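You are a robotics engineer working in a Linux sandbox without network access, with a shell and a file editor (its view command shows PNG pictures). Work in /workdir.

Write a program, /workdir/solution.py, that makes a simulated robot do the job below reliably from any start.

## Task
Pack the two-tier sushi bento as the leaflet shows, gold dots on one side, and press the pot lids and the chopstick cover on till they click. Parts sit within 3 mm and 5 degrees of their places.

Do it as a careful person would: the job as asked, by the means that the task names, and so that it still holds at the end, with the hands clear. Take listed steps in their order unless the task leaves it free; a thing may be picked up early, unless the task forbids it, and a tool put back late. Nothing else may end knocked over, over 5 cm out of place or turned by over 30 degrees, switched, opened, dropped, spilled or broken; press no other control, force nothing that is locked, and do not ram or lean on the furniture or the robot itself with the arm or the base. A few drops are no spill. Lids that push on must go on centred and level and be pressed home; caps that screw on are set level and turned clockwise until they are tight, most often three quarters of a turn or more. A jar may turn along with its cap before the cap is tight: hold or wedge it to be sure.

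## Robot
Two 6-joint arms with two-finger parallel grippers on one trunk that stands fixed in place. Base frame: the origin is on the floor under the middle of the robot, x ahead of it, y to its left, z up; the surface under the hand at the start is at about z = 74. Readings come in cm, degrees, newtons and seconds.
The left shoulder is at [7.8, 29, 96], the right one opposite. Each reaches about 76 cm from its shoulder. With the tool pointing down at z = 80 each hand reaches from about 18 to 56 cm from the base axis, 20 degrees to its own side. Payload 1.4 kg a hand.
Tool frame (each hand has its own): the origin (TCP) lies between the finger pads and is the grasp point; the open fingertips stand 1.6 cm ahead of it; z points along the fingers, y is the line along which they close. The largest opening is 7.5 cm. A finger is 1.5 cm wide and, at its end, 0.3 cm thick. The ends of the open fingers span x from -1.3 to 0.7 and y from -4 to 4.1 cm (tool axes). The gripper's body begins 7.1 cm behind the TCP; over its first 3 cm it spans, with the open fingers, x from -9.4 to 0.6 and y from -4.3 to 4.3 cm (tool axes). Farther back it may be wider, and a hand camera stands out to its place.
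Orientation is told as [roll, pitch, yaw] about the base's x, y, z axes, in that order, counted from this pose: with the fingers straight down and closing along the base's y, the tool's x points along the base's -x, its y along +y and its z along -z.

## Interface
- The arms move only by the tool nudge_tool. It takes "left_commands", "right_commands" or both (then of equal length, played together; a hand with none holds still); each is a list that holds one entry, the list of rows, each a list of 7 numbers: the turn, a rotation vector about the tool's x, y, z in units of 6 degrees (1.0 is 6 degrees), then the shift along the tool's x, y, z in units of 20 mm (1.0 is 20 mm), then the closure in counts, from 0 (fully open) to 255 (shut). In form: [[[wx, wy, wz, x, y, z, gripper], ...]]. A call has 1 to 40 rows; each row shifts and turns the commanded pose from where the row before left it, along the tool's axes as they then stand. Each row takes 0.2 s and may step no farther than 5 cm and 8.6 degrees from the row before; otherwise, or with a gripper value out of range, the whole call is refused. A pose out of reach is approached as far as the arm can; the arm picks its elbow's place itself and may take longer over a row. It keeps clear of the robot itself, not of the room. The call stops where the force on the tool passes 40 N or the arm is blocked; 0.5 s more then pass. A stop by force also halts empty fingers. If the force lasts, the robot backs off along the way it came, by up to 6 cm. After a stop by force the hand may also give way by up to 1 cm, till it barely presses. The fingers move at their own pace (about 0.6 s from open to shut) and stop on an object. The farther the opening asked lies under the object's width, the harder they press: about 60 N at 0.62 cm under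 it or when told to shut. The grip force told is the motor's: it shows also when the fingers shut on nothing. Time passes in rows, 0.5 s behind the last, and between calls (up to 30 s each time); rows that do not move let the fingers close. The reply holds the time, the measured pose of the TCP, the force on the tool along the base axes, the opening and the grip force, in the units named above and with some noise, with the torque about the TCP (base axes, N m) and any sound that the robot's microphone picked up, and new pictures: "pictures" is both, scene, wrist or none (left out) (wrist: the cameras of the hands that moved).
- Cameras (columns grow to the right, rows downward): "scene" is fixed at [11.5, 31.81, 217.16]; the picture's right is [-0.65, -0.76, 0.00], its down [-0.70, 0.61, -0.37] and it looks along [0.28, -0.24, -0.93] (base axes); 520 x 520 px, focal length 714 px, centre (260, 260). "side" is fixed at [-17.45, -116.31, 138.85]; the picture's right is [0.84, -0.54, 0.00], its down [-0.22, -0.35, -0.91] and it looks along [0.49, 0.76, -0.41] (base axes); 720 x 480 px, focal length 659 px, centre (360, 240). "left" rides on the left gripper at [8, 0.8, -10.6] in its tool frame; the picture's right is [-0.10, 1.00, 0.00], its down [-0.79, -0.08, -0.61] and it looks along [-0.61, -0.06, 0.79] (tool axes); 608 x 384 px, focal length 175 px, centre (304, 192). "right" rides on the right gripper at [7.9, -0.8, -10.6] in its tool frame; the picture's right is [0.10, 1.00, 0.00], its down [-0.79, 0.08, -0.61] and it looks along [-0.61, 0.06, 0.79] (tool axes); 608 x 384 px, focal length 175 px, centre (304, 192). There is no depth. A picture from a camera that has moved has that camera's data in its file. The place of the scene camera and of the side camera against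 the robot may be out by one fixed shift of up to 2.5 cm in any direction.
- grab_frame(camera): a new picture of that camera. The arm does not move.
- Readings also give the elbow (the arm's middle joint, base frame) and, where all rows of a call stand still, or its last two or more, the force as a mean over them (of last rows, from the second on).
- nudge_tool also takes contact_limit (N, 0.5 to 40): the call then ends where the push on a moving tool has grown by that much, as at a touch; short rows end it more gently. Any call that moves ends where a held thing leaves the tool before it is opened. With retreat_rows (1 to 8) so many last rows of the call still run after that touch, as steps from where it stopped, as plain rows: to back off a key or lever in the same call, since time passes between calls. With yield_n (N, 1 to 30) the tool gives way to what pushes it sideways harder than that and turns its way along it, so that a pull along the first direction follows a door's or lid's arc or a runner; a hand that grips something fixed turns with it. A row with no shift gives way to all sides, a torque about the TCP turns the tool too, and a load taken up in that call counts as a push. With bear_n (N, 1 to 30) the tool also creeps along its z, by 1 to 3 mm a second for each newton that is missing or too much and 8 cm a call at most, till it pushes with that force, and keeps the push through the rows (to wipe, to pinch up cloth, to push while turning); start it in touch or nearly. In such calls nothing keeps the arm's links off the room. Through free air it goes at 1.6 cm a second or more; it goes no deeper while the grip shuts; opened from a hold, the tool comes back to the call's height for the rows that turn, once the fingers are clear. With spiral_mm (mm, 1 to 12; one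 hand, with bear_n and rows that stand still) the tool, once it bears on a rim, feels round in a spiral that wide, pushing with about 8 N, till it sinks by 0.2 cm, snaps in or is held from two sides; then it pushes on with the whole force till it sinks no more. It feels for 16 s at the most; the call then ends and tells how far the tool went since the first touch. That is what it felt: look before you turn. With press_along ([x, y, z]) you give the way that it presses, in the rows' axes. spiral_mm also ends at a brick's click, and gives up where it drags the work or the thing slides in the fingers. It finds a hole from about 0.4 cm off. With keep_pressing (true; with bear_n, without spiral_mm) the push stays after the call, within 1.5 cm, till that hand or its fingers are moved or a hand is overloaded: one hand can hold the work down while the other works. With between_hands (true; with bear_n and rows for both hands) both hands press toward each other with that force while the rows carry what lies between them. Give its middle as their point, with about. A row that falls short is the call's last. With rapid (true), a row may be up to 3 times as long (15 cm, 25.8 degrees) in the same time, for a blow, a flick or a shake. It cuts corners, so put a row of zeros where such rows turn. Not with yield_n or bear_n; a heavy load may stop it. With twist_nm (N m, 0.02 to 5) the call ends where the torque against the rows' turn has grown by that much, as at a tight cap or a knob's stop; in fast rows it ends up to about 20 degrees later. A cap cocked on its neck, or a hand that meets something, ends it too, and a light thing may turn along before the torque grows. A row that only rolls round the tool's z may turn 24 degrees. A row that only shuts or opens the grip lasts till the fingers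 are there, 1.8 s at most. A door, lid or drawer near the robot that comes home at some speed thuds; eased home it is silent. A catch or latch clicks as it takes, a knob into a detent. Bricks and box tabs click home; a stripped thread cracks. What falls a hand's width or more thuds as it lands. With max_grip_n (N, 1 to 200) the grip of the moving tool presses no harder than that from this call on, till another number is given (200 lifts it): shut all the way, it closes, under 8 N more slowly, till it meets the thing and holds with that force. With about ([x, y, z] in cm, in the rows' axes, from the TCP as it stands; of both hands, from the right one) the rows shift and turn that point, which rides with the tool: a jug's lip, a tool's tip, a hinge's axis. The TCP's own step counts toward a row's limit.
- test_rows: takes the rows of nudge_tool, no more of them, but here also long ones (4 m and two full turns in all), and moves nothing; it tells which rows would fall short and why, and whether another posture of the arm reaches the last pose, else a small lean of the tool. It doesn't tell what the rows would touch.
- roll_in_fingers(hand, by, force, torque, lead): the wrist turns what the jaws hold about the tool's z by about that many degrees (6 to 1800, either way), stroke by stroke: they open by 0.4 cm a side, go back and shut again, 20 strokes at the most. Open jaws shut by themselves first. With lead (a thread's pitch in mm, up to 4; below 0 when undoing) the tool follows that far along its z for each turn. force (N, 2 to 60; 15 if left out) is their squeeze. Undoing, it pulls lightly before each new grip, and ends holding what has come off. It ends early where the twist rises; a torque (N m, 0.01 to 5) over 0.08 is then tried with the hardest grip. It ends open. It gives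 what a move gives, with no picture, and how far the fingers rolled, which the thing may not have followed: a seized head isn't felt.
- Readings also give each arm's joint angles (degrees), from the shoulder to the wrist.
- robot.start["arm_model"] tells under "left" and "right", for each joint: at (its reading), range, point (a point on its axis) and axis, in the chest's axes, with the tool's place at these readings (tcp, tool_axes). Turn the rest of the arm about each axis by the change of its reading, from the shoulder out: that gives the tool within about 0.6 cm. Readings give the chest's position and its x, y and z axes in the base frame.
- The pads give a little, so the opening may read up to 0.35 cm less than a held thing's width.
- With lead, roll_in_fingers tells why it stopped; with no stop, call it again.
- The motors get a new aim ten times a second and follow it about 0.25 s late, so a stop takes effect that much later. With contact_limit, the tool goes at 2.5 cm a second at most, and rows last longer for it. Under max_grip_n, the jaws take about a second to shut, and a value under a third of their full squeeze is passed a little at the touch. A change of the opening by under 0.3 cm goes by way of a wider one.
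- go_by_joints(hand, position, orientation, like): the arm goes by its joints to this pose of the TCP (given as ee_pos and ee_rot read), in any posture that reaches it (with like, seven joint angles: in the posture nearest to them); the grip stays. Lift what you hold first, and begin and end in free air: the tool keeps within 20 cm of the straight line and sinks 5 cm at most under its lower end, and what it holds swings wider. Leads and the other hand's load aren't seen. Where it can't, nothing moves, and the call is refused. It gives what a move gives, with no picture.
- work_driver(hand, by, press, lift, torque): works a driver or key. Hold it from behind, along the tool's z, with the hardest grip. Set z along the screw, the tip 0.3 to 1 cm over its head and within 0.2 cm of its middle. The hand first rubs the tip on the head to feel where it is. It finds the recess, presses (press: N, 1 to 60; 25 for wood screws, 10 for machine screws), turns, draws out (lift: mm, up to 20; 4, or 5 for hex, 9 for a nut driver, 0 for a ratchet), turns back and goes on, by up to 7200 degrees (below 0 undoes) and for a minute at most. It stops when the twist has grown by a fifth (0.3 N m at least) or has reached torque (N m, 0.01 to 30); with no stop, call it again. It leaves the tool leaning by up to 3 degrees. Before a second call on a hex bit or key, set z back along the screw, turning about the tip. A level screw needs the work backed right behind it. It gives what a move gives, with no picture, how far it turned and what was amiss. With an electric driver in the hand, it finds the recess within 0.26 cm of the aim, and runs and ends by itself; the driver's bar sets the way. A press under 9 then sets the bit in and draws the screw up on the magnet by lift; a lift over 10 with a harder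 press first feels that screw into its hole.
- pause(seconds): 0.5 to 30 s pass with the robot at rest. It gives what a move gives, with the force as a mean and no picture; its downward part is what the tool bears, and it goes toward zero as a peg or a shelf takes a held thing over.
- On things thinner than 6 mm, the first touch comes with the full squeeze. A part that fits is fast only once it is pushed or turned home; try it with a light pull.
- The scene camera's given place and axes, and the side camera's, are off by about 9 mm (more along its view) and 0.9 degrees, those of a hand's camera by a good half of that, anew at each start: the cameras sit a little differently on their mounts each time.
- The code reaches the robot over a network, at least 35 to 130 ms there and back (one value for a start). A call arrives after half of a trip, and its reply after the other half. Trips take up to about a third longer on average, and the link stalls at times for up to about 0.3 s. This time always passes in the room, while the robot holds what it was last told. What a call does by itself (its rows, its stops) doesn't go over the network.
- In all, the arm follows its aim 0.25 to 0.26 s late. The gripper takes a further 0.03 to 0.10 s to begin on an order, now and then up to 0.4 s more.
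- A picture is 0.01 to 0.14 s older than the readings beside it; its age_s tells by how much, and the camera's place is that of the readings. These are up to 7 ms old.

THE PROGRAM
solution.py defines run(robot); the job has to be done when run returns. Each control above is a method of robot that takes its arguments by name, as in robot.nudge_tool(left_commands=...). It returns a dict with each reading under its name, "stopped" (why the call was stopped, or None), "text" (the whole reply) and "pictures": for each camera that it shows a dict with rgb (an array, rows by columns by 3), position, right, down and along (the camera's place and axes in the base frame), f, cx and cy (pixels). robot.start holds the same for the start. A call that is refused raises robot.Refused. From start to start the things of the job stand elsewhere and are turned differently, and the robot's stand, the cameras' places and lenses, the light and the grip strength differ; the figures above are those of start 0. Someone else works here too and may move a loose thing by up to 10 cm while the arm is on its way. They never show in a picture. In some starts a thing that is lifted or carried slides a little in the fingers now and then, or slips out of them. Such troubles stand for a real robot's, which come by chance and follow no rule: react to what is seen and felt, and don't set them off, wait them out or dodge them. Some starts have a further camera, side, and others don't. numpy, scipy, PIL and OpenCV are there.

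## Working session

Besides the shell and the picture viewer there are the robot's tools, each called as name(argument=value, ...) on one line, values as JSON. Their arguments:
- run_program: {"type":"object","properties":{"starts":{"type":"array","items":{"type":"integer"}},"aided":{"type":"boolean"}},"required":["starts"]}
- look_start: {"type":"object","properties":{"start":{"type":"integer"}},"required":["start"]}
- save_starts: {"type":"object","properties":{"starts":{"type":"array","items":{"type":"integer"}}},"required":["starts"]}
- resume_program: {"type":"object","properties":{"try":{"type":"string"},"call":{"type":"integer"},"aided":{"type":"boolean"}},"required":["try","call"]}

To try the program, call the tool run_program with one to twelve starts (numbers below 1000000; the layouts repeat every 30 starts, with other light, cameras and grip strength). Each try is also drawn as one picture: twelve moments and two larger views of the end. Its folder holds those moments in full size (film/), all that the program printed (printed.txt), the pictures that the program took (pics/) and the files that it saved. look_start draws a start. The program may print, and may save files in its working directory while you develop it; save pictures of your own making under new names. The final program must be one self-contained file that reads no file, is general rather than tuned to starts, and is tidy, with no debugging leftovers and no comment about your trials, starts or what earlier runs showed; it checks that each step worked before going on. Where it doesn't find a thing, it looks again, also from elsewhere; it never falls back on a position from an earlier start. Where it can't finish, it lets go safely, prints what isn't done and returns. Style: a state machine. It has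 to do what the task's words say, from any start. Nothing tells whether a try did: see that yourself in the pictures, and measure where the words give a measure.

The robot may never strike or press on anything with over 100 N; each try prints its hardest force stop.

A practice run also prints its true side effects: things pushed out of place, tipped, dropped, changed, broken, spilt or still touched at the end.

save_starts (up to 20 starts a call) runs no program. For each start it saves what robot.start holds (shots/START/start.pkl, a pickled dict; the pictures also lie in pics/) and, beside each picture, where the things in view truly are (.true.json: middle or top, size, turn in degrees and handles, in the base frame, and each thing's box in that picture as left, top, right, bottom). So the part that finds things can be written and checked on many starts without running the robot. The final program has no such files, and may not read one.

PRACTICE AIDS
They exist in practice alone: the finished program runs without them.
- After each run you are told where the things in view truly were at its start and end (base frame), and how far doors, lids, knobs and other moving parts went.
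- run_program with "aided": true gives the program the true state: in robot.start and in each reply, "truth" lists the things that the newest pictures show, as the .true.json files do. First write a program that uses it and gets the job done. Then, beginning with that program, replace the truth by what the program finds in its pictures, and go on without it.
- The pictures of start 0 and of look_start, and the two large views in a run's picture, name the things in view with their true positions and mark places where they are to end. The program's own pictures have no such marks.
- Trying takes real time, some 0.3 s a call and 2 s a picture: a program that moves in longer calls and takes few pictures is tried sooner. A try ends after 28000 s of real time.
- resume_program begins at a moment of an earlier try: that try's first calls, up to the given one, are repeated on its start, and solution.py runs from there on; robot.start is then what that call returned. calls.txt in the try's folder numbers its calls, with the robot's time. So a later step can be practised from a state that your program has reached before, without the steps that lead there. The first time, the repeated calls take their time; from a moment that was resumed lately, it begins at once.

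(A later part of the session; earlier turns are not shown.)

```bash
cd /workdir && cat m/c_vision.py m/d_world.py
```

```text
# -------------------------------------------------------------------------------------- colours

# For each colour, in a picture balanced to white paper and to the table's brightness: the mean and
# the spread of log brightness, of log red over green and of log green over blue, and how common it is.
COLOURS = {
    'table': (4.65, 0.22, 0.23, 0.35, 0.05, 0.06, 30),
    'sheen': (4.88, 0.12, 0.10, 0.13, 0.04, 0.05, 3),
    'black': (3.60, 0.02, -0.01, 0.45, 0.05, 0.05, 5),
    'glare': (4.50, 0.0, -0.01, 0.35, 0.035, 0.035, 1),
    'red': (4.70, 0.98, 0.12, 0.35, 0.20, 0.09, 4),
    'pink': (5.00, 0.52, 0.03, 0.25, 0.16, 0.05, 0.5),
    'green': (4.35, -0.27, 0.78, 0.35, 0.09, 0.17, 1),
    'nori': (3.78, -0.01, 0.18, 0.30, 0.08, 0.09, 0.5),
    'rice': (5.18, 0.10, 0.23, 0.16, 0.045, 0.06, 1),
    'cream': (5.25, 0.02, 0.11, 0.20, 0.04, 0.04, 1),
    'white': (5.22, 0.0, 0.0, 0.24, 0.025, 0.025, 5),
    'gold': (4.85, 0.27, 0.92, 0.35, 0.09, 0.22, 0.5),
    'bamboo': (5.15, 0.19, 0.33, 0.20, 0.045, 0.07, 1),
    'carrot': (5.28, 0.50, 0.70, 0.17, 0.12, 0.20, 0.3),
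    'avocado': (5.13, -0.21, 0.72, 0.16, 0.08, 0.22, 0.3),
    'cabbage': (5.15, 0.95, -0.66, 0.18, 0.30, 0.24, 0.3),
}
TABLE_LEVEL, SHADES = 85.0, 64


def tones(rgb):
    logs = np.log(rgb + 10.0)
    return np.stack([logs.max(-1), logs[..., 0] - logs[..., 1], logs[..., 1] - logs[..., 2]], -1)


def colour_tables():
    """For each cell of a grid over the square roots of r, g and b: how likely each colour is, and how
    well the cell fits each colour if that may lie in shade."""
    levels = ((np.arange(SHADES) + 0.5) * 18 / SHADES) ** 2
    grid = tones(np.stack(np.meshgrid(levels, levels, levels, indexing='ij'), -1).reshape(-1, 3))
    odds, fits = {}, {}
    for name, (*mean, light, red, blue, share) in COLOURS.items():
        sigma = np.array([light, red, blue])
        odds[name] = share / sigma.prod() * (1 + (((grid - mean) / sigma) ** 2).sum(1) / 8) ** -5.5
        shade = np.clip(grid[:, :1] - mean[0], -1.1, 0)
        shaded = tones(np.maximum(np.exp(mean[0] - np.array([0, mean[1], mean[1] + mean[2]])
                                         - max(0, -mean[1], -mean[1] - mean[2])) - 10, 0) * np.exp(1.1 * shade))
        fits[name] = np.exp(-(((grid - shaded) / (sigma + [0, 0.03, 0.03])) ** 2).sum(1) / 6).astype(np.float32)
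    total = sum(odds.values()) + 0.5
    return {name: (value / total).astype(np.float32) for name, value in odds.items()}, fits


COLOUR_ODDS, COLOUR_FITS = colour_tables()


def colour_gain(pictures):
    """The gains that make a camera show white things grey and the table at its usual brightness."""
    pixels = np.vstack([cv2.blur(picture['rgb'], (3, 3))[::3, ::3].reshape(-1, 3) for picture in pictures])
    pixels = pixels[pixels.max(1) < 245].astype(np.float32)
    cast, bins = np.log((pixels[:, :2] + 1) / (pixels[:, 1:] + 1)), np.arange(-0.12, 0.2, 0.005)
    counts = np.histogram2d(*cast.T, bins, weights=pixels[:, 1] ** 4)[0]
    red, blue = bins[list(np.unravel_index(cv2.GaussianBlur(counts, (0, 0), 2).argmax(), counts.shape))] + 0.0025
    gain = np.exp([-red, 0, blue])
    table = np.abs(tones(pixels * gain)[:, 1:] - COLOURS['table'][1:3]).max(1) < 0.06
    return (gain * TABLE_LEVEL / np.median(pixels[table & (pixels[:, 1] > 30), 1])).astype(np.float32)


def balanced(rgb, gain):
    """The picture with these gains; a channel that is overexposed is at least as bright as the others."""
    result = rgb.astype(np.float32) * gain
    return np.where(rgb > 248, result.max(2, keepdims=True), result)


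def sample(image, pixels, outside=0.0):
    pixels = np.clip(pixels, -1000, 5000).astype(np.float32)
    return cv2.remap(image, pixels[..., 0], pixels[..., 1], cv2.INTER_LINEAR, borderValue=outside)


class View:
    """A picture. pose is where its camera was; clear is 1 where the gripper is not in the way."""

    def __init__(self, picture, gain, pose):
        self.rgb = cv2.GaussianBlur(balanced(picture['rgb'], gain), (0, 0), 0.5)
        self.focal = picture['f']
        self.centre = np.array([picture['cx'], picture['cy']]) - 0.5
        self.pose = pose
        self.clear = np.zeros(self.rgb.shape[:2], np.float32)
        self.clear[2:-2, 2:-2] = 1
        shade = np.minimum(np.sqrt(self.rgb) * (SHADES / 18), SHADES - 1).astype(np.int32)
        self.cell = (shade[..., 0] * SHADES + shade[..., 1]) * SHADES + shade[..., 2]
        self.maps = {}

    def shows(self, colours):
        """How likely each pixel is to have one of the colours."""
        if colours not in self.maps:
            self.maps[colours] = sum(COLOUR_ODDS[name][self.cell] for name in colours)
            if colours == WOOD:
                self.maps[colours] *= self.stands_out()
        return self.maps[colours]

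    def may_show(self, colours):
        """Like shows, but also for the colours in shade."""
        if ('shaded', colours) not in self.maps:
            fits = [0.6 * COLOUR_FITS[name][self.cell] for name in colours if name in COLOUR_FITS]
            self.maps['shaded', colours] = np.max(fits + [self.shows(colours)], 0)
        return self.maps['shaded', colours]

    def stands_out(self):
        """How much yellower and lighter than its surroundings a narrow thing is at each pixel."""
        light = np.log(np.clip(self.rgb @ np.float32([0.5, 1, -0.5]), 0, None) + 10)
        size = 27 if self.focal < 400 else 11
        return np.clip(cv2.morphologyEx(light, cv2.MORPH_TOPHAT, np.ones((size, size), np.uint8)) * 5 - 0.5, 0, 1)

    def pixels(self, points):
        """The pixels of points given in the camera's frame."""
        return points[..., :2] / np.maximum(points[..., 2:], 1e-3) * self.focal + self.centre

    def project(self, points):
        return self.pixels(place(inverse(self.pose), points))

    def without(self, parts):
        """The view with these parts hidden."""
        view = copy.copy(self)
        view.clear = self.clear.copy()
        for part in parts:
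            points = place(inverse(self.pose) @ part.world(), part.kind.body.corners)
            if points[:, 2].max() > 2:
                view.cover(np.c_[points[:, :2], np.maximum(points[:, 2], 1)], 0)
        return view

    def cover(self, points, grow):
        """Marks the hull of these points, given in the camera's frame, as hidden."""
        hull = cv2.convexHull(np.clip(self.pixels(points), -3000, 3000).round().astype(np.int32))
        cv2.fillConvexPoly(self.clear, hull, 0)
        cv2.polylines(self.clear, [hull], True, 0, 2 * grow + 1)


# ------------------------------------------------------------------------------ fitting outlines

Fit = namedtuple('Fit', 'step information seen share')
EDGE_NOISE = 0.6


def outline_points(view, outline, relative):
    """Points along a silhouette, a few pixels apart, and for each the way along it, outside on its right."""
    eye = inverse(relative)[:3, 3]
    edges = outline.solid.silhouette(eye)
    height = edges[:, :, 2].mean(1)
    sight = eye - outline.solid.centre
    faces = outline.facing is None or sight @ outline.facing > 0.2 * norm(sight)
    edges = edges[(height >= outline.low) & (height <= outline.high) & faces]
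    start, along = edges[:, 0], edges[:, 1] - edges[:, 0]
    across = np.cross(start - eye, along)
    spans = norm(across) / (norm(start - eye) * norm(start + along - eye)) * view.focal
    marks = np.r_[0, np.cumsum(spans)]
    at = np.arange(1.0, marks[-1], max(2.5, marks[-1] / 160))
    k = np.searchsorted(marks, at) - 1
    side = np.sign(((start - outline.solid.centre) * across).sum(1))
    return start[k] + along[k] * ((at - marks[k]) / spans[k])[:, None], along[k] * side[k, None]


def find_edges(view, colours, pixels, normals, reach):
    """Along each normal, how far off the colours end, and how sure that is."""
    offsets = np.arange(-reach - 2.5, reach + 2.6, 0.5)
    lines = pixels[:, None] + normals[:, None] * offsets[:, None]
    rgb = sample(view.rgb, lines)
    inside, outside = (cv2.blur(sample(image, lines), (3, 1)) for image in (view.may_show(colours), view.shows(colours)))
    change = rgb[:, 7:-3] - rgb[:, 3:-7]
    if colours in (BLACK, RED):
        change -= 0.75 * change.mean(2, keepdims=True)
    slope, offsets = norm(change), offsets[5:-5]
    peak = slope >= cv2.dilate(slope, np.ones((1, 3), np.uint8))
    sure = peak * slope / (slope + 10) * np.clip(1.5 * inside[:, 1:-9], 0, 1) * (1 - 0.8 * outside[:, 9:-1])
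    sure *= cv2.erode(sample(view.clear, lines), np.ones((1, 7), np.uint8))[:, 5:-5] > 0.99
    best = (sure * np.exp(-0.5 * (offsets / reach) ** 2)).argmax(1)
    rows = np.arange(len(best))
    weight = np.clip(slope - 0.6 * slope[rows, best, None], 0, None) + 1e-6
    weight *= np.abs(offsets - offsets[best, None]) <= 1.5
    return (weight * offsets).sum(1) / weight.sum(1), np.clip(3 * sure[rows, best] - 0.3, 0, 1)


def pixel_jacobian(view, relative, points, normals):
    """How far each point moves along its normal for a step of the part in its own axes."""
    seen = place(relative, points)
    gradient = np.c_[normals, -(normals * seen[:, :2]).sum(1) / seen[:, 2]] * view.focal / seen[:, 2:]
    gradient = gradient @ relative[:3, :3]
    return np.c_[gradient, np.cross(points, gradient)]


def fit_outlines(view, contours, relative, prior, start, reaches):
    """Moves a part, from relative @ pose_of(start) in the camera's frame, till its outlines lie on the
    picture's edges. contours(pose) gives each visible outline with its points and directions;
    prior is the covariance of the step. The edges of one outline may share a small bias."""
    step, stiffness = start, np.linalg.inv(prior)
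    for reach in reaches:
        pose, found = relative @ pose_of(step), []
        for outline, points, along in contours(pose):
            pixels = view.pixels(place(pose, points))
            keep = (place(pose, points)[:, 2] > 2) & (sample(view.clear, pixels[None])[0] > 0.99)
            if keep.sum() < 3:
                continue
            points, pixels = points[keep], pixels[keep]
            normals = np.cross(place(pose, points), along[keep] @ pose[:3, :3].T)[:, :2]
            normals /= norm(normals)[:, None]
            offset, sure = find_edges(view, outline.colours, pixels, normals, reach)
            angle = np.arctan2(normals[:, 1], normals[:, 0])[:, None]
            bias = np.c_[np.cos(angle * [0, 1, 2]), np.sin(angle * [1, 2])] * outline.bias
            found.append((points, normals, pixels + normals * offset[:, None], sure, bias))
        if not found:
            return Fit(step, np.zeros((6, 6)), 0, 0.0)
        for scale in (reach / 2, reach / 3, reach / 4):
            pose = relative @ pose_of(step)
            information, pull, hits = np.zeros((6, 6)), np.zeros(6), []
            for points, normals, targets, sure, bias in found:
                miss = ((targets - view.pixels(place(pose, points))) * normals).sum(1)
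                weight = sure / (1 + (miss / max(scale, 0.7)) ** 2) ** 2 / EDGE_NOISE ** 2
                columns = np.c_[pixel_jacobian(view, pose, points, normals), miss]
                shared = (bias.T * weight) @ columns
                sums = (columns.T * weight) @ columns - shared.T @ np.linalg.solve(
                    (bias.T * weight) @ bias + np.eye(5), shared)
                information += sums[:6, :6]
                pull += sums[:6, 6]
                hits.append(sure * (np.abs(miss) < 1 + bias[0, 0]))
            step = step_of(pose_of(step) @ pose_of(np.linalg.solve(information + stiffness, pull - stiffness @ step)))
    hits = np.concatenate(hits)
    return Fit(step, information, len(hits), hits.mean())


# ------------------------------------------------------------------------------ searching the table

Hit = namedtuple('Hit', 'score x y yaw')


def ground_map(views, colours, heights, xs, ys):
    """For a grid over the table, how much each cell shows the colours at all these heights, and
    whether it was seen; the views count the more the finer they are."""
    total, weights = 0.0, 1e-9
    for view in views:
        member, weight = 1.0, 1.0
        for z in heights:
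            origin = place(inverse(view.pose), np.array([[0, 0, z]]))[0].astype(np.float32)
            axes = view.pose[:3, :3].astype(np.float32)
            points = origin + xs[None, :, None] * axes[0] + ys[:, None, None] * axes[1]
            pixels = view.pixels(points)
            member = np.minimum(member, sample(view.shows(colours), pixels))
            weight = np.minimum(weight, sample(view.clear, pixels))
        weight = weight * view.focal ** 2 * (view.pose[2, 3] - z) / norm(points) ** 3
        total, weights = total + member * weight, weights + weight
    seen = np.minimum(weights / 8, 1)
    return (total / weights * seen).astype(np.float32), seen.astype(np.float32)


def stencil(patch, yaw, cell, half):
    """A patch, turned, as a filter on the grid."""
    mask = np.zeros((2 * half + 1, 2 * half + 1), np.uint8).repeat(4, 0).repeat(4, 1)
    for polygon, value in ((patch.area, 255), (patch.hole, 0)):
        if polygon is not None:
            corners = (polygon @ turn('z', yaw)[:2, :2].T / cell + half) * 4 + 1.5
            cv2.fillPoly(mask, [(corners * 16).round().astype(np.int32)], value, shift=4)
    mask = cv2.resize(mask.astype(np.float32), None, fx=0.25, fy=0.25, interpolation=cv2.INTER_AREA)
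    return mask / mask.sum()


def search(views, kind, floor, low, high, yaws=None, count=1):
    """The best places for a part that stands at this height with its middle between low and high."""
    size = max(norm(patch.area).max() for patch in kind.patches)
    cell = 0.45 if size > 10 else 0.22
    half = math.ceil(size / cell) + 1
    xs, ys = (np.arange(a - half * cell, b + (half + 1) * cell, cell, np.float32) for a, b in zip(low, high))
    maps = [ground_map(views, patch.colours, [floor + z for z in patch.heights], xs, ys) for patch in kind.patches]
    if yaws is None:
        yaws = np.arange(0, kind.period or 1, 50 / size)
    best, best_yaw = 0.0, 0.0
    for yaw in yaws:
        score = 1.0
        for patch, (member, seen) in zip(kind.patches, maps):
            mask = stencil(patch, yaw, cell, half)
            member, seen = (cv2.matchTemplate(image, mask, cv2.TM_CCORR) for image in (member, seen))
            score = score * (member if patch.wanted else seen - member) / np.maximum(seen, 0.6)
        best, best_yaw = np.maximum(score, best), np.where(score > best, yaw, best_yaw)
    hits = []
    for _ in range(count):
        row, column = np.unravel_index(best.argmax(), best.shape)
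        hits.append(Hit(float(best[row, column]), float(xs[column + half]), float(ys[row + half]), best_yaw[row, column]))
        taken = rounded(kind.plan, 1.0) @ turn('z', hits[-1].yaw)[:2, :2].T / cell + (column, row)
        cv2.fillPoly(best, [taken.round().astype(np.int32)], 0)
    return hits


# ------------------------------------------------------------------------------ the world model

def frame(node):
    return node.world() if node else np.eye(4)


class Node:
    """Something with an uncertain pose in the frame of its parent."""

    def __init__(self, model, parent, pose, sigma):
        self.model, self.parent, self.pose = model, parent, pose
        self.span = model.add(self, sigma)

    def world(self):
        return frame(self.parent) @ self.pose

    def jacobian(self):
        """The step, in the world's axes, that each unknown of the model gives this node."""
        result = self.parent.jacobian() if self.parent else np.zeros((6, len(self.model.covariance)))
        result[:, self.span] += self.own_jacobian()
        return result

    def own_jacobian(self):
        return adjoint(self.world())

    def correct(self, change):
        self.pose = self.pose @ pose_of(change)

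    def put(self, parent, pose, sigma):
        """Forgets what was known, and takes this pose in the world, fixed to this parent."""
        self.parent = parent
        self.pose = inverse(frame(parent)) @ pose
        self.model.forget(self.span, sigma)


class Part(Node):
    def __init__(self, model, kind, pose, sigma):
        super().__init__(model, None, pose, sigma)
        self.kind, self.facing = kind, 0.0
        model.parts.append(self)

    def __str__(self):
        return self.kind.name

    def base(self):
        """The lowest part of the stack that it belongs to."""
        return self.parent.base() if isinstance(self.parent, Part) else self

    def family(self):
        """The part with all that rides on it."""
        return [self] + [each for part in self.model.parts if part.parent is self for each in part.family()]

    def spin(self, degrees):
        """Turns its own axes about their z."""
        self.pose = self.pose @ turn('z', degrees)
        change, covariance = adjoint(turn('z', -degrees)), self.model.covariance
        covariance[self.span] = change @ covariance[self.span]
        covariance[:, self.span] = covariance[:, self.span] @ change.T


class Tool(Node):
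    """A hand's true pose. Its joints are off by a fixed amount, by sag and by their play, yet the
    fingertips are read nearly right in the middle of the arm's range."""

    OFFSET = [0.1, 1, 1, 3.5, 3, 5]
    SAG = [0.4, 0.4, 0.4, 0.4]
    PLAY = [0.3, 0.15, 0.15, 0.2, 0.2, 0.3]

    def __init__(self, model, foot):
        stand = Node(model, None, shift(*foot, SHOULDER_HEIGHT), spread(1.5, 0.7, 0.8, 1.2))
        super().__init__(model, stand, np.eye(4), self.OFFSET + self.SAG + self.PLAY)
        self.foot, self.errors = foot, np.zeros(self.span.stop - self.span.start)
        self.reading = self.angles = self.twists = None
        self.read(shift(foot[0] + 35, foot[1], TABLE + 6) @ DOWN)
        model.absorb(self, None, Fit(np.zeros(6), np.diag([10.0] * 3 + [0.0] * 3), 0, 0))

    def mixing(self, q):
        """How the errors add up at the joints."""
        forearm, hand = np.sin(np.cumsum(q[1:4])[1:] * DEG)
        levers = [np.sin(q[1] * DEG) + forearm - 1.4, 2 * (forearm - 0.9), 2 * hand, 2 * np.sin(q[4] * DEG)]
        return np.c_[np.eye(6), np.eye(6)[:, 1:5] * levers, np.eye(6)]

    def read(self, pose):
        """Takes a new reading; the joints that have moved lie anywhere in their play again."""
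        angles = backward(self.foot, pose)
        travel = np.full(6, 99.0) if self.angles is None else np.abs(angles - self.angles)
        kept = np.exp(-travel / 1.0 - travel.max() / 10)
        self.errors[-6:] *= kept
        self.model.fade(slice(self.span.stop - 6, self.span.stop), kept, self.PLAY)
        self.reading, self.angles = pose, angles
        self.correct(0.0)

    def correct(self, change):
        self.errors += change
        true, twists = forward((0, 0), self.angles + self.mixing(self.angles) @ self.errors)
        lower = shift(z=-SHOULDER_HEIGHT)
        self.pose = lower @ true @ inverse(forward(self.foot, self.angles)[0]) @ self.reading
        self.twists = adjoint(lower) @ twists @ self.mixing(self.angles) * DEG

    def own_jacobian(self):
        return adjoint(self.parent.world()) @ self.twists

    def angles_for(self, poses):
        """About what the joints read with the tool truly at these poses."""
        return backward((0, 0), shift(z=SHOULDER_HEIGHT) @ inverse(self.parent.world()) @ poses) - self.errors[:6]

    def reading_for(self, pose):
        angles = self.angles_for(pose)
        return forward(self.foot, angles - self.mixing(angles)[:, 6:] @ self.errors[6:])[0]

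    def pose_at(self, angles):
        true = forward((0, 0), angles + self.mixing(angles) @ self.errors)[0]
        return self.parent.world() @ shift(z=-SHOULDER_HEIGHT) @ true


class Model:
    """All nodes with their joint covariance: a Kalman filter over poses."""

    def __init__(self):
        self.nodes, self.parts = [], []
        self.covariance = np.zeros((0, 0))

    def add(self, node, sigma):
        span = slice(len(self.covariance), len(self.covariance) + len(sigma))
        self.covariance = np.pad(self.covariance, (0, len(sigma)))
        self.nodes.append(node)
        self.forget(span, sigma)
        return span

    def fade(self, span, kept, sigma):
        self.covariance[span] *= kept[:, None]
        self.covariance[:, span] *= kept
        self.covariance[span, span] += np.diag((1 - kept ** 2) * np.square(sigma))

    def forget(self, span, sigma):
        self.fade(span, np.zeros(len(sigma)), sigma)

    def hand_over(self, node, parent):
        """Fixes a node to another parent, keeping what is known of its pose."""
        pose, jacobian, _ = self.relation(node, parent)
        self.covariance[node.span] = jacobian @ self.covariance
        self.covariance[:, node.span] = self.covariance @ jacobian.T
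        node.parent, node.pose = parent, pose

    def loosen(self, node, sigma):
        self.covariance[node.span, node.span] += np.diag(np.square(sigma))

    def relation(self, node, other):
        """The node's pose in the other's frame, its jacobian in the node's axes and its covariance."""
        pose = node.world()
        jacobian = adjoint(inverse(pose)) @ (node.jacobian() - (other.jacobian() if other else 0))
        return inverse(frame(other)) @ pose, jacobian, jacobian @ self.covariance @ jacobian.T + 1e-9 * np.eye(6)

    def absorb(self, node, other, fit):
        """Corrects all nodes by a fit of this node in the other's frame."""
        relative, jacobian, prior = self.relation(node, other)
        gain = self.covariance @ jacobian.T @ np.linalg.inv(prior)
        target = relative @ pose_of(fit.step)
        for _ in range(2):
            change = gain @ step_of(inverse(node.world()) @ frame(other) @ target)
            for each in self.nodes:
                if change[each.span].any():
                    each.correct(change[each.span])
        self.covariance -= gain @ (prior - np.linalg.inv(np.linalg.inv(prior) + fit.information)) @ gain.T
        self.covariance = (self.covariance + self.covariance.T) / 2

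    def visible(self, part, eye, points, poses=None):
        """Which points of a part's outline can be told from the eye: no part is in front of them,
        and no large one of the same colours behind. poses holds parts that are taken to lie elsewhere."""
        free = np.ones(len(points), bool)
        middle, rays = points.mean(0), (points - eye) / norm(points - eye)[:, None]
        size, sight = norm(points - middle).max(), (middle - eye) / norm(middle - eye)
        for other in self.parts:
            pose = poses[other] if poses and other in poses else other.world()
            if other is part or norm(np.cross(pose[:3, 3] - eye, sight)) > size + other.kind.radius + other.kind.height:
                continue
            alike = (part.kind.large and other.kind.large and other.parent is None and other.family() == [other]
                     and other.kind.patches[0].colours == part.kind.patches[0].colours)
            local = place(inverse(pose), np.vstack([eye, points + rays * (30 if alike else -0.4)]))
            for block in other.kind.blocks:
                free &= ~block.hides(local[0], local[1:], 0.12)
        return free

    def fit(self, view, camera, part, members, start, reaches):
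        """Fits the outlines of some parts that move as one with this part."""
        relative, _, prior = self.relation(part, camera)
        view.pose = camera.world()
        inner = {each: inverse(part.world()) @ each.world() for each in members + part.family()}

        def contours(pose):
            poses = {each: view.pose @ pose @ inner[each] for each in inner}
            for member in members:
                for outline in member.kind.outlines:
                    points, along = outline_points(view, outline, pose @ inner[member])
                    if len(points) > 2:
                        free = self.visible(member, view.pose[:3, 3], place(poses[member], points), poses)
                        if free.any():
                            yield outline, place(inner[member], points[free]), along[free] @ inner[member][:3, :3].T

        return fit_outlines(view, contours, relative, prior, start, reaches)

    def lay_flat(self, part, host, seat):
        """Takes it as known that a part rests level at the height of this seat."""
        step = step_of(inverse(part.world()) @ nearest_turn(0, frame(host) @ seat, part.world()))
        information = np.diag([0, 0, 0.03 ** -2, (0.5 * DEG) ** -2, (0.5 * DEG) ** -2, 0])
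        prior = self.relation(part, host)[2]
        step = np.linalg.solve(np.linalg.inv(prior) + information, information @ step)
        self.absorb(part, host, Fit(step, information, 0, 0))


# ------------------------------------------------------------------------------------ the hands

def finger_edges(width):
    """Points on the edges of both fingers in the tool's frame, and the way along them."""
    points, along = [], []
    for side in (-1, 1):
        for line, sense in ((FINGER_BACK, -side), (FINGER_FACE, side)):
            line = (line + [0, width / 2, 0]) * [1, side, 1]
            for a, b in zip(line, line[1:]):
                count = max(3, int(norm(b - a) / 0.15))
                points += [a + (b - a) * (k + 0.5) / count for k in range(count)]
                along += [(b - a) * sense] * count
    return np.array(points), np.array(along)


def hide_gripper(view, tool, width):
    """Marks the gripper in a hand camera's view; tool is the tool's pose in the camera's frame."""
    mirror = -np.sign(inverse(tool)[1, 3])
    for side in (-1, 1):
        finger = np.vstack([FINGER_BACK, FINGER_FACE, [[0.6, 2.6, -7], [-7, 0.4, -5.5], [-7, 2.6, -7]]])
        for piece in ([0, 1, 3, 4, 5], [1, 2, 5, 6, 7, 8, 9]):
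            view.cover(place(tool, (finger[piece] + [0, width / 2, 0]) * [1, side, 1]), 2)
    view.cover(place(tool, np.array([[0.7, mirror * (y - width / 2), z] for y in (-2.6, 3.6) for z in (-5.6, -8)])), 2)
    view.cover(place(tool, np.array([[0.7, y, z] for y in (-4.6, 4.6) for z in (-6.9, -13)])), 2)


def fit_fingers(model, pictures, gain, camera, width):
    """Finds a hand camera's mount from the fingers, which stay sharp in the mean of its pictures."""
    view = View(dict(pictures[0], rgb=np.mean([picture['rgb'] for picture in pictures], 0)), gain, camera.world())
    light = np.log(cv2.GaussianBlur(view.rgb.mean(2), (0, 0), 1.2) + 15)
    view.maps['finger',] = np.clip((cv2.dilate(light, np.ones((9, 9), np.uint8)) - light) * 5, 0, 1)
    relative, _, prior = model.relation(camera.parent, camera)
    points, along = finger_edges(width)
    seen = place(relative, points[::3])
    normals = np.cross(seen, along[::3] @ relative[:3, :3].T)[:, :2]
    normals *= 3 / norm(normals)[:, None]
    shifts = np.mgrid[-1.2:1.21:0.12, -1.2:1.21:0.12, -2.2:2.21:0.2].reshape(3, -1).T
    pixels = view.pixels(seen + shifts[:, None])
    contrast = np.clip(sample(light, pixels + normals) - sample(light, pixels - normals), -0.3, 0.3).mean(1)
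    start = np.r_[shifts[contrast.argmax()] @ relative[:3, :3], 0, 0, 0]
    fit = fit_outlines(view, lambda pose: [(Outline(None, ('finger',)), points, along)], relative, prior, start, (4, 3, 2, 2))
    if fit.share > 0.5:
        model.absorb(camera.parent, camera, fit)
    return fit.share > 0.5
```

```bash
cd /workdir && cat m/e_arm.py m/f_sight.py
```

```text
# ------------------------------------------------------------------------------------- the arms

# Joint angles at which an arm is out of the overhead camera's view, and out of the other arm's way.
ASIDE = np.array([-85, -20, 105, 85, 0, 0])
REST = {'right': ASIDE, 'left': np.array([12, -35, 112, 88, 0, 0])}


class Trouble(Exception):
    """Something did not go as planned."""


def camera_pose(picture):
    pose = shift(*picture['position'])
    pose[:3, :3] = Rotation.from_matrix(np.array([picture[axis] for axis in ('right', 'down', 'along')]).T).as_matrix()
    return pose


def miss(pose, goal):
    """How far a pose is from a goal: sideways, upward and in degrees."""
    offset = pose[:3, 3] - goal[:3, 3]
    return norm(offset[:2]), offset[2], norm(step_of(inverse(goal) @ pose)[3:]) / DEG


class Arm:
    """One arm with its hand and camera. Poses are true ones, as far as the model knows them; aim is
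    the commanded pose, which the soft joints trail."""

    def __init__(self, robot, model, side):
        self.robot, self.side = robot, side
        self.foot = (6.0, 30.0 if side == 'left' else -30.0)
        self.tool = Tool(model, self.foot)
        self.take(robot.start)
        self.aim, self.opening = self.tool.reading, WIDEST
        mount = inverse(self.aim) @ camera_pose(robot.start['pictures'][side])
        self.camera = Node(model, self.tool, mount, spread(0.3, 0.6, 0.5, 0.5))
        self.gain = self.held = None

    def take(self, reply):
        pose = shift(*reply[self.side + '_ee_pos'])
        pose[:3, :3] = Rotation.from_euler('xyz', reply[self.side + '_ee_rot'], degrees=True).as_matrix()
        self.tool.read(pose @ DOWN)
        self.reply, self.width = reply, reply[self.side + '_width']

    def pose(self):
        return self.tool.world()

    def play(self, aims, hold=1, **options):
        """Commands these poses, one a row, and holds the last for some rows. Tells why it stopped, if it did."""
        rows, closure = [], float(np.clip(255 * (1 - self.opening / WIDEST), 0, 255))
        for aim in list(aims) + [aims[-1] if aims else self.aim] * hold:
            step = step_of(inverse(self.aim) @ aim)
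            rows.append([*map(float, step[3:] / (6 * DEG)), *map(float, step[:3] / 2), closure])
            self.aim = aim
        for first in range(0, len(rows), 40):
            self.take(self.robot.nudge_tool(**{self.side + '_commands': [rows[first:first + 40]]}, **options))
            if self.reply['stopped']:
                self.aim = self.tool.reading
                return self.reply['stopped']
        return None

    def move(self, aims, hold=1, **options):
        stopped = self.play(aims, hold, **options)
        if stopped:
            raise Trouble(f'the {self.side} arm stopped: {stopped}')

    def make_sure_free(self):
        aside, above, _ = miss(self.tool.reading, self.aim)
        if aside > 1.5 or abs(above) > 2.0:
            self.move([self.aim @ pose_of(step_of(inverse(self.aim) @ self.tool.reading) * k / 4) for k in (1, 2, 3, 4)])
            raise Trouble(f'the {self.side} hand is held back')

    def swing(self, waypoints):
        """Goes through free air by way of these joint angles."""
        aims = [self.aim]
        for q in waypoints:
            start = backward(self.foot, aims[-1])
            poses = [forward(self.foot, between)[0] for between in np.linspace(start, q, 7)]
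            steps = np.array([step_of(inverse(a) @ b) for a, b in zip(poses, poses[1:])])
            count = math.ceil(6 * max(norm(steps[:, :3]).max() / 3, norm(steps[:, 3:]).max() / (7 * DEG)) + 1e-6)
            aims += [forward(self.foot, between)[0] for between in [*np.linspace(start, q, count + 1)[1:], q]]
        self.move(aims[1:], 0)
        log('  swing', self.side, len(aims), self.tool.angles, 'lead', self.aim[:3, 3] - self.tool.reading[:3, 3])  #D
        self.make_sure_free()

    def line(self, pose, pace):
        """The aims that take the tool straight to a pose, with the aim as far ahead as it is now."""
        end = self.tool.reading_for(pose) @ inverse(self.tool.reading) @ self.aim
        step = step_of(inverse(self.aim) @ end)
        count = math.ceil(max(norm(step[:3]) / pace, norm(step[3:]) / (4 * DEG)) + 1e-6)
        angles = backward(self.foot, np.array([self.aim @ pose_of(step * (k + 1) / count) for k in range(count)]))
        return [forward(self.foot, q)[0] for q in np.clip(angles, JOINT_LOW, JOINT_HIGH)]

    def slide(self, pose, pace=1.0):
        self.move(self.line(pose, pace))

    def settle(self, pose, sideways=0.05, upward=0.1, tries=8):
        """Corrects the aim till the tool is at the pose."""
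        for _ in range(tries):
            aside, above, turned = miss(self.pose(), pose)
            log('    settle', step_of(inverse(pose) @ self.pose()) * [1, 1, 1, 57, 57, 57])  #D
            if aside < sideways and abs(above) < upward and turned < 8 * sideways:
                return
            self.make_sure_free()
            self.slide(pose)

    def descend(self, pose, height, stride=0.6):
        """Goes down over a pose till it is that high above it, or meets something. Tells whether it got there."""
        above, forces = miss(self.pose(), pose)[1], [self.reply[self.side + '_force'][2]]
        while above > height + 0.15:
            self.slide(shift(z=max(above - stride, height)) @ pose, 0.4)
            before, above, lead = above, miss(self.pose(), pose)[1], miss(self.tool.reading, self.aim)[1]
            forces.append(self.reply[self.side + '_force'][2])
            log('    descend %.2f aside %.2f lead %.2f' % (above, miss(self.pose(), pose)[0], lead), self.reply[self.side + '_force'])  #D
            if lead > 1.3 or (before - above < stride / 2 and lead > 0.6 and forces[-1] > np.median(forces[:-1]) + 2.5):
                self.move([shift(z=(lead - 0.35) * k / 2) @ self.aim for k in (1, 2)])
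                return False
        return True

    def open(self, opening):
        self.opening = min(opening, WIDEST)
        self.move([], 3)

    def shut(self, squeeze):
        self.opening = 0.0
        self.move([], 6, max_grip_n=squeeze)

    def picture(self):
        self.move([], 1, pictures='wrist')
        return self.reply['pictures'][self.side]

    def view(self, picture):
        view = View(picture, self.gain, self.camera.world())
        hide_gripper(view, inverse(self.camera.pose), self.width)
        return view


# ------------------------------------------------------------------------- keeping track by sight

def rest_spread(kind):
    """How well the pose of a part is known that was found lying about; food may lie on a mat or on its edge."""
    if kind in (*MAKI.values(), ROLL, BALL):
        return spread(0.5, 0.3, 8, 8)
    if kind in (DIVIDER, CHOPSTICK):
        return spread(0.5, 0.1, 1.5, 4)
    return spread(0.5, 0.03, 0.2, 4)


def rest_height(kind):
    return TABLE + {DIVIDER: 0.4, CHOPSTICK: 1.2}.get(kind, 0.3 if kind in (*MAKI.values(), ROLL, BALL) else 0.0)


def measure(model, view, camera, part, members=None):
    """Fits the outlines of a part, or of some that move with it, and tells how surprising the result is."""
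    relative, _, prior = model.relation(part, camera)
    doubt = math.sqrt(np.trace(prior[:3, :3]) / 2)
    blur = doubt * view.focal / norm(relative[:3, 3])
    start, view.pose, pose = np.zeros(6), camera.world(), part.world()
    if blur > 4 and lean_of(pose) < 25:
        turned = min(3 * math.sqrt(prior[5, 5]) / DEG, part.kind.period / 2)
        yaws = yaw_of(pose) + np.linspace(-turned, turned, 1 + 2 * int(turned * part.kind.radius / 40))
        rivals = [other for other in model.parts if other.kind is part.kind and other is not part]
        reach = min([3 * doubt] + [norm(other.world()[:2, 3] - pose[:2, 3]) / 2 for other in rivals])
        hit = search([view], part.kind, pose[2, 3], pose[:2, 3] - reach, pose[:2, 3] + reach,
                     yaws if len(yaws) > 1 else [yaw_of(pose)])[0]
        if hit.score > 0.25:
            found = upright(hit.x, hit.y, pose[2, 3], hit.yaw) @ turn('z', -yaw_of(pose)) @ shift(*-pose[:3, 3]) @ pose
            start = step_of(inverse(pose) @ found)
    fit = model.fit(view, camera, part, members or [part], start, (9, 6, 4, 3, 2) if blur > 2 else (5, 3, 2))
    surprise = fit.step @ np.linalg.solve(prior, fit.step)
    log('    match', part, fit.seen, '%.2f' % fit.share, 'chi %.0f' % surprise, 'blur %.1f' % blur, fit.step * [1, 1, 1, 57, 57, 57])  #D
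    return fit, surprise


def match(model, view, camera, part, least=0.5, members=None):
    """Corrects the model by a part's outlines in a view. Tells whether they are where the model
    allows, or gives None if too little of them is in sight."""
    fit, surprise = measure(model, view, camera, part, members)
    if fit.seen < 15:
        return None
    if fit.share < least or surprise > 25:
        return False
    model.absorb(part, camera, fit)
    read_mark(model, view, camera, part)
    return True


def follow(model, view, camera, part):
    """Finds a part again that has been pushed, with all that rides on it, or has slid in the fingers."""
    held, members = isinstance(part.parent, Tool), part.family()
    top = max(members, key=lambda each: (each.kind.large, each.world()[2, 3])) if part.kind.large else part
    for size in (0.4, 1.5) if held else (0.4, 1.5, 4.0):
        covariance = model.covariance.copy()
        lean = min(10 * size, 15) if held or not part.kind.large else 2 if part.parent else 0
        model.loosen(part, spread(size, size if held else 0.3 if lean else 0, lean, 25 * size / part.kind.radius))
        if match(model, view, camera, top, 0.6, members):
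            return True
        model.covariance = covariance
    return False


def track(model, view, camera, part):
    """Like match, but allows that the part, or the stack that it belongs to, has moved."""
    result = match(model, view, camera, part)
    if result is False and part.base() is not part and follow(model, view, camera, part.base()):
        result = match(model, view, camera, part)
    return follow(model, view, camera, part) if result is False else result


def read_mark(model, view, camera, part):
    """Gathers evidence on which way round a part lies, and turns it in the model if need be."""
    mark, view.pose = part.kind.mark, camera.world()
    if mark is None:
        return
    for sense in (1, -1):
        pose = part.world() @ turn('z', 90 - 90 * sense)
        points = place(pose, mark.points)
        sight = view.pose[:3, 3] - points.mean(0)
        pixels = view.project(points)[None]
        sharp = sight @ pose[:3, :3] @ mark.facing / norm(sight) ** 2 * view.focal > 3
        if sharp and sample(view.clear, pixels).min() > 0.99 and model.visible(part, view.pose[:3, 3], points).all():
            part.facing += sense * np.clip(sample(view.shows(mark.colours), pixels).mean() * 3 - 1, -1, 1)
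    if part.facing < 0:
        part.spin(180)
        part.facing *= -1
```

```bash
cd /workdir && cat m/g_space.py
```

```text
# -------------------------------------------------------------------------------- the work space

Grasp = namedtuple('Grasp', 'pose width cost')
SHELF = Body([box((-20, 16), (-45, 45), (TABLE, 88))])
WHOLE_TABLE = np.array([16.0, -95.0]), np.array([90.0, 55.0])
PITCHES = (15, 5, 25, -5, 33, 40, 46, 50, -15)


class Workspace:
    """The table with its parts, the arms and the cameras: looks, finds things and finds ways."""

    def __init__(self, robot):
        self.robot, self.model = robot, Model()
        self.arms = self.right, self.left = Arm(robot, self.model, 'right'), Arm(robot, self.model, 'left')
        picture = robot.start['pictures']['scene']
        self.overhead = Node(self.model, None, camera_pose(picture), spread(1.8, 2.0, 1.0, 1.0))
        self.overhead_gain = colour_gain([picture])
        self.scene, self.recent = None, []

    # Room to move

    def gaps(self, body, pose, reach, ignore=(), hollows=True):
        """The gaps, up to reach, between a body at this pose and the things about it, with or
        without their hollows, and its height over the table."""
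        corners = place(pose, body.corners)
        low, high = corners.min(0) - reach, corners.max(0) + reach
        gaps = [SHELF.gap(body, pose, reach)]
        for part in self.model.parts:
            at, margin = part.world(), 1.5 if part.kind is LEAFLET else 0.0
            near = (np.maximum(low - at[:3, 3], at[:3, 3] - high) < part.kind.radius + part.kind.height).all()
            if near and part not in ignore and not isinstance(part.parent, Tool):
                other = part.kind.body if hollows else part.kind.hull
                gaps.append(other.gap(body, inverse(at) @ pose, reach + margin) - margin)
        return np.array(gaps), low[2] + reach - TABLE

    def room(self, arm, pose, reach):
        """How much room, up to reach, the hand and what it holds have with the tool at this pose.
        The height over the table counts half, as unknown things may lie there."""
        bodies = [(hand_body(round(max(arm.width, arm.opening), 1)), pose)]
        if arm.held:
            bodies.append((arm.held.kind.hull, pose @ arm.held.pose))
        gaps = [self.gaps(body, at, reach, hollows=False) for body, at in bodies]
        return min(min(between.min(), (above - 0.6) / 2) for between, above in gaps)

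    def hover(self, arm, pose, least=3.0):
        """The lowest pose above this one that has room all round."""
        for height in np.arange(least, 14, 0.5):
            if self.room(arm, shift(z=height) @ pose, 1.4) >= 1.3:
                break
        return shift(z=height) @ pose

    def lift(self, arm):
        """Takes the hand straight up till it has room."""
        if self.room(arm, arm.pose(), 1.2) < 1.1:
            arm.slide(self.hover(arm, arm.pose(), 0.5), 0.7)

    def route(self, arm, end):
        """Joint angles by way of which the arm gets through free air to these. The farther it is
        from the start and from the end, the more room it keeps."""
        start = arm.tool.angles
        ends = [arm.tool.pose_at(q) for q in (start, end)]
        rooms = [self.room(arm, pose, 3.0) - 0.3 for pose in ends]

        def free(q, growth):
            pose = arm.tool.pose_at(q)
            needs = [room + growth * (miss(pose, near)[0] + miss(pose, near)[2] / 8) for room, near in zip(rooms, ends)]
            return self.room(arm, pose, 2.6) >= min(2.5, *needs)

        for growth, pull, rise in product((0.3, 0.0), (0, 15, 30), (0, 2, 4, 7, 10, 14, 18)):
            height = min(pose[2, 3] for pose in ends) + rise
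            above = [within_range(arm.tool.angles_for(shift(z=max(height - pose[2, 3], 0)) @ pose)) for pose in ends]
            middle = within_range((above[0] + above[1]) / 2 + pull * np.array([0, -1, 1.2, -0.2, 0, 0]))
            way = [start, above[0], middle, above[1], end]
            between = (q for a, b in zip(way, way[1:]) for q in np.linspace(a, b, 2 + int(np.abs(b - a).max() / 2))[1:])
            if all(free(q, growth) for q in between):
                log('  route', growth, pull, rise)  #D
                return way[1:]
        raise Trouble(f'no free way for the {arm.side} arm')

    def travel(self, arm, pose):
        for other in self.arms:
            if other is not arm:
                self.park(other)
        self.lift(arm)
        arm.swing(self.route(arm, within_range(arm.tool.angles_for(pose))))

    def park(self, arm, angles=None):
        angles = REST[arm.side] if angles is None else angles
        if np.abs(arm.tool.angles - angles).max() > 5:
            self.lift(arm)
            arm.swing(self.route(arm, angles))

    # Looking

    def look(self, arm, *wanted):
        return self.observe(arm, arm.picture(), [part for part in wanted if part])

    def observe(self, arm, picture, wanted):
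        """Corrects the model by the parts near a hand's camera, the wanted ones first. Tells for
        each of those what track tells."""
        view, model = arm.view(picture), self.model
        for part in model.parts:
            if part is arm.held:
                model.loosen(part, spread(0.05, 0.05, 1.0, 0.7))
            elif part in wanted or part in [each.base() for each in wanted]:
                model.loosen(part, spread(0.03, 0, 0, 0.2))
        results = [track(model, view, arm.camera, part) for part in wanted]
        for part in model.parts:
            middle = place(inverse(arm.camera.world()), part.world()[None, :3, 3])[0]
            if part not in wanted and middle[2] > 0 and norm(middle) < 18 + 1.5 * part.kind.radius and part.kind.outlines:
                match(model, view, arm.camera, part, 0.6)
        view.pose = arm.camera.world()
        self.recent = self.recent[-5:] + [view]
        snap(self, view, arm.camera, wanted, results)  #D
        return results

    def viewpoint(self, arm, point, distance, spin=0.0, side=0.0):
        """A pose from which the hand's camera sees a point from about this far."""
        bearing = math.degrees(math.atan2(point[1] - arm.foot[1], point[0] - arm.foot[0]))
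        choices = [(farther, tilt) for farther in (0, 3, 6, 10, 15, 22, 30) for tilt in (0, 12, 24, 36, 48)]
        for farther, tilt in sorted(choices, key=lambda choice: choice[0] + (choice[1] / 15) ** 2):
            sight = (distance + farther) * np.array([0.26, 0, -0.97]) + [-8, 0, 10.6]
            pose = upright(*point, bearing) @ turn('y', -tilt) @ turn('x', side) @ turn('z', spin) @ DOWN @ shift(*sight)
            if np.isfinite(strain(arm.tool.angles_for(pose))) and self.room(arm, pose, 3.0) >= 2.4:
                return pose
        return None

    def nearest_arm(self, point):
        return min(self.arms, key=lambda arm: norm(point[:2] - arm.foot))

    def look_from_above(self):
        for arm in self.arms:
            self.park(arm, ASIDE)
        picture = self.robot.grab_frame(camera='scene')['pictures']['scene']
        self.scene = View(picture, self.overhead_gain, self.overhead.world())

    def calibrate(self, arm, part, kinds):
        """Learns an arm's errors, and its camera's mount and colours, from views of a large part;
        they also tell which of these kinds it is."""
        shots = []
        for distance, spin, side in ((27, 0, 0), (25, 30, 8), (22, 70, 0), (20, 15, -10), (23, -30, 8), (21, -70, 0),
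                                     (19, -15, -8), (25, 0, 15)):
            pose = self.viewpoint(arm, part.world()[:3, 3] + 2 * UP, distance, spin, side)
            if pose is not None:
                self.travel(arm, pose)
                shots.append((arm.picture(), arm.reply))
        if len(shots) < 4:
            raise Trouble(f'the {arm.side} camera cannot get near the {part}')
        self.learn(arm, part, kinds, shots)

    def learn(self, arm, part, kinds, shots):
        self.model.loosen(part, spread(3, 0, 0, 5))
        pictures = [picture for picture, _ in shots]
        arm.gain = colour_gain(pictures)
        if not fit_fingers(self.model, pictures, arm.gain, arm.camera, arm.width):
            raise Trouble(f'the {arm.side} camera does not see its fingers')
        results = {kind: [] for kind in kinds}
        for picture, reply in shots:
            arm.take(reply)
            for part.kind in kinds:
                results[part.kind].append(measure(self.model, arm.view(picture), arm.camera, part))
        scores = {kind: np.mean([fit.share / (1 + surprise / 25) for fit, surprise in results[kind]]) for kind in kinds}
        part.kind = max(kinds, key=scores.get)
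        log('scores', arm.side, [(kind.name, round(score, 2)) for kind, score in scores.items()])  #D
        if scores[part.kind] < 0.4:
            raise Trouble(f'the {arm.side} camera does not make out the {part}')
        steps = np.array([fit.step for fit, _ in results[part.kind]]) / spread(1, 1, 3, 3)
        for k in np.argsort(norm(steps - np.median(steps, 0))):
            arm.take(shots[k][1])
            view = arm.view(pictures[k])
            track(self.model, view, arm.camera, part)
            view.pose = arm.camera.world()
            self.recent = self.recent[-7:] + [view]
            snap(self, view, arm.camera, [part], [])  #D
        arm.take(shots[-1][1])
        log('errors', arm.side, arm.tool.errors)  #D

    # Finding things

    def candidates(self, kind, views, count=1):
        """The best places for a part of this kind in what the known parts leave free of the views."""
        self.scene.pose = self.overhead.world()
        yaws = np.arange(-125, -54, 2.5) if kind is LEAFLET else np.arange(0, 180, 3) if kind.radius > 6 else None
        low = np.maximum(WHOLE_TABLE[0], (28, -99) if kind.radius > 11 else -99)
        return search([view.without(self.model.parts) for view in views], kind, rest_height(kind), low, WHOLE_TABLE[1], yaws, count)

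    def add(self, kind, hit):
        log('found', kind.name, np.array(hit))  #D
        return Part(self.model, kind, upright(hit.x, hit.y, rest_height(kind), hit.yaw),
                    rest_spread(kind) + spread(2.5 if kind.large else 0.5, 0, 0, 0))

    def register(self, part):
        """Corrects the overhead camera and a large part by each other."""
        track(self.model, self.scene, self.overhead, part)

    def lose(self, part):
        self.model.parts.remove(part)

    def find(self, kind, count, views):
        """Adds up to so many parts of a kind to the model."""
        return [self.add(kind, hit) for hit in self.candidates(kind, views, count) if hit.score > 0.15]

    def identify(self, part, host=None):
        """Takes a close look at a part, from both sides if that is needed to tell which way round it lies."""
        for side, spin in ((0, 0), (1, 0), (-1, 0), (1, 40), (-1, -40), (1, -40), (-1, 40)):
            point = place(part.world(), np.array([[0, side * part.kind.radius, part.kind.height / 2]]))[0]
            arm = self.nearest_arm(point)
            self.lift(arm)
            if not arm.held:
                arm.opening = WIDEST
            pose = self.viewpoint(arm, point, 15 + part.kind.height, spin)
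            if pose is None:
                continue
            self.travel(arm, pose)
            seen = self.look(arm, host, part)[-1]
            if seen is False:
                return False
            if seen and (part.kind.mark is None or part.facing > 0.9):
                return True
        return False

    def free_spots(self, part, seat):
        """Poses on bare table in which a part can be set down on its way to a seat."""
        self.look_from_above()
        xs, ys = (np.arange(a, b, 0.5, np.float32) for a, b in zip(*WHOLE_TABLE))
        bare = ground_map([self.scene], ('table', 'sheen'), [TABLE], xs, ys)[0]
        bare = (cv2.medianBlur(bare, 3) > 0.5).astype(np.uint8)
        inside, plans = np.zeros_like(bare), []
        for other in self.model.parts:
            plans.append(((place(other.world(), other.kind.body.corners)[:, :2] - WHOLE_TABLE[0]) * 2).astype(np.int32))
            cv2.fillConvexPoly(bare, cv2.convexHull(plans[-1]), int(other is part))
        cv2.fillConvexPoly(inside, cv2.convexHull(np.vstack(plans)), 1)
        room = cv2.distanceTransform(bare * inside, cv2.DIST_L2, 5) / 2
        grid = np.stack(np.meshgrid(xs, ys), -1)
        feet = [self.nearest_arm(pose[:3, 3]).foot for pose in (part.world(), seat)]
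        cost = np.maximum(*(np.abs(norm(grid - foot) - 42) for foot in feet)) + 4 * np.maximum(part.kind.radius + 3 - room, 0)
        cost[room < part.kind.radius + 0.8] = np.inf
        spots = []
        for _ in range(4):
            spot = grid.reshape(-1, 2)[cost.argmin()]
            if np.isfinite(cost.min()):
                spots += [upright(*spot, TABLE, yaw) for yaw in np.arange(0, part.kind.period or 1, 30)]
            cost[norm(grid - spot) < 5] = np.inf
        return spots

    # Holding

    def take_hold(self, arm, part, grasp):
        """Fixes a part to a hand whose fingers have shut on it and so have centred it."""
        part.spin(yaw_of(inverse(part.world()) @ nearest_turn(part.kind.period, part.world(), arm.pose() @ inverse(grasp.pose))))
        self.model.hand_over(part, arm.tool)
        part.pose = pose_of(step_of(part.pose @ grasp.pose) * [1, 0, 1, 0, 1, 0]) @ inverse(grasp.pose)
        self.model.loosen(part, spread(0.06, 0.06, 1.5, 1.5))
        arm.held = part

    def let_go(self, arm, host):
        self.model.hand_over(arm.held, host)
        self.model.loosen(arm.held, spread(0.15, 0.15, 2, 2))
        arm.held = None

    # Planning

    def effort(self, arm, part, pose, grasp, spare, limit=np.inf):
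        """The least cost, and the tool's pose for it, of holding a part so at this pose, in any
        turn that leaves the part as it is. spare is how much wider than the part the fingers open."""
        tools = pose @ part.kind.turns @ grasp.pose
        costs = (strain(arm.tool.angles_for(tools)) + strain(arm.tool.angles_for(shift(z=4.5) @ tools))) / 2
        best = limit, None
        for k in np.argsort(costs):
            if costs[k] >= best[0]:
                break
            ignore = () if np.allclose(pose, part.world()) else (part,)
            gaps, above = self.gaps(hand_body(round(min(grasp.width + spare, WIDEST), 1)), tools[k], 0.6, ignore)
            cost = costs[k] + 4 * np.square(1 - gaps / 0.6).sum()
            if gaps.min() > 0.08 and above > 0.08 and cost < best[0]:
                best = cost, tools[k]
        return best if best[1] is not None else (np.inf, None)

    def best_grasp(self, arm, part, start, end, limit=np.inf):
        """The cost and the grasp with which an arm best takes a part from one pose to another."""
        best = limit, None
        for grip in part.kind.grips:
            for pitch in PITCHES:
                pose = upright(*grip.point, grip.heading) @ turn('y', -pitch) @ DOWN @ shift(z=-PINCH)
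                grasp = Grasp(pose, grip.width, grip.cost + ((pitch - 12) / 28) ** 2)
                cost = grasp.cost
                for at, spare in ((start, 1.6), (end, 0.8)):
                    if cost < best[0]:
                        cost += self.effort(arm, part, at, grasp, spare, best[0] - cost)[0]
                if cost < best[0]:
                    best = cost, grasp
        return best if best[1] else (np.inf, None)
```

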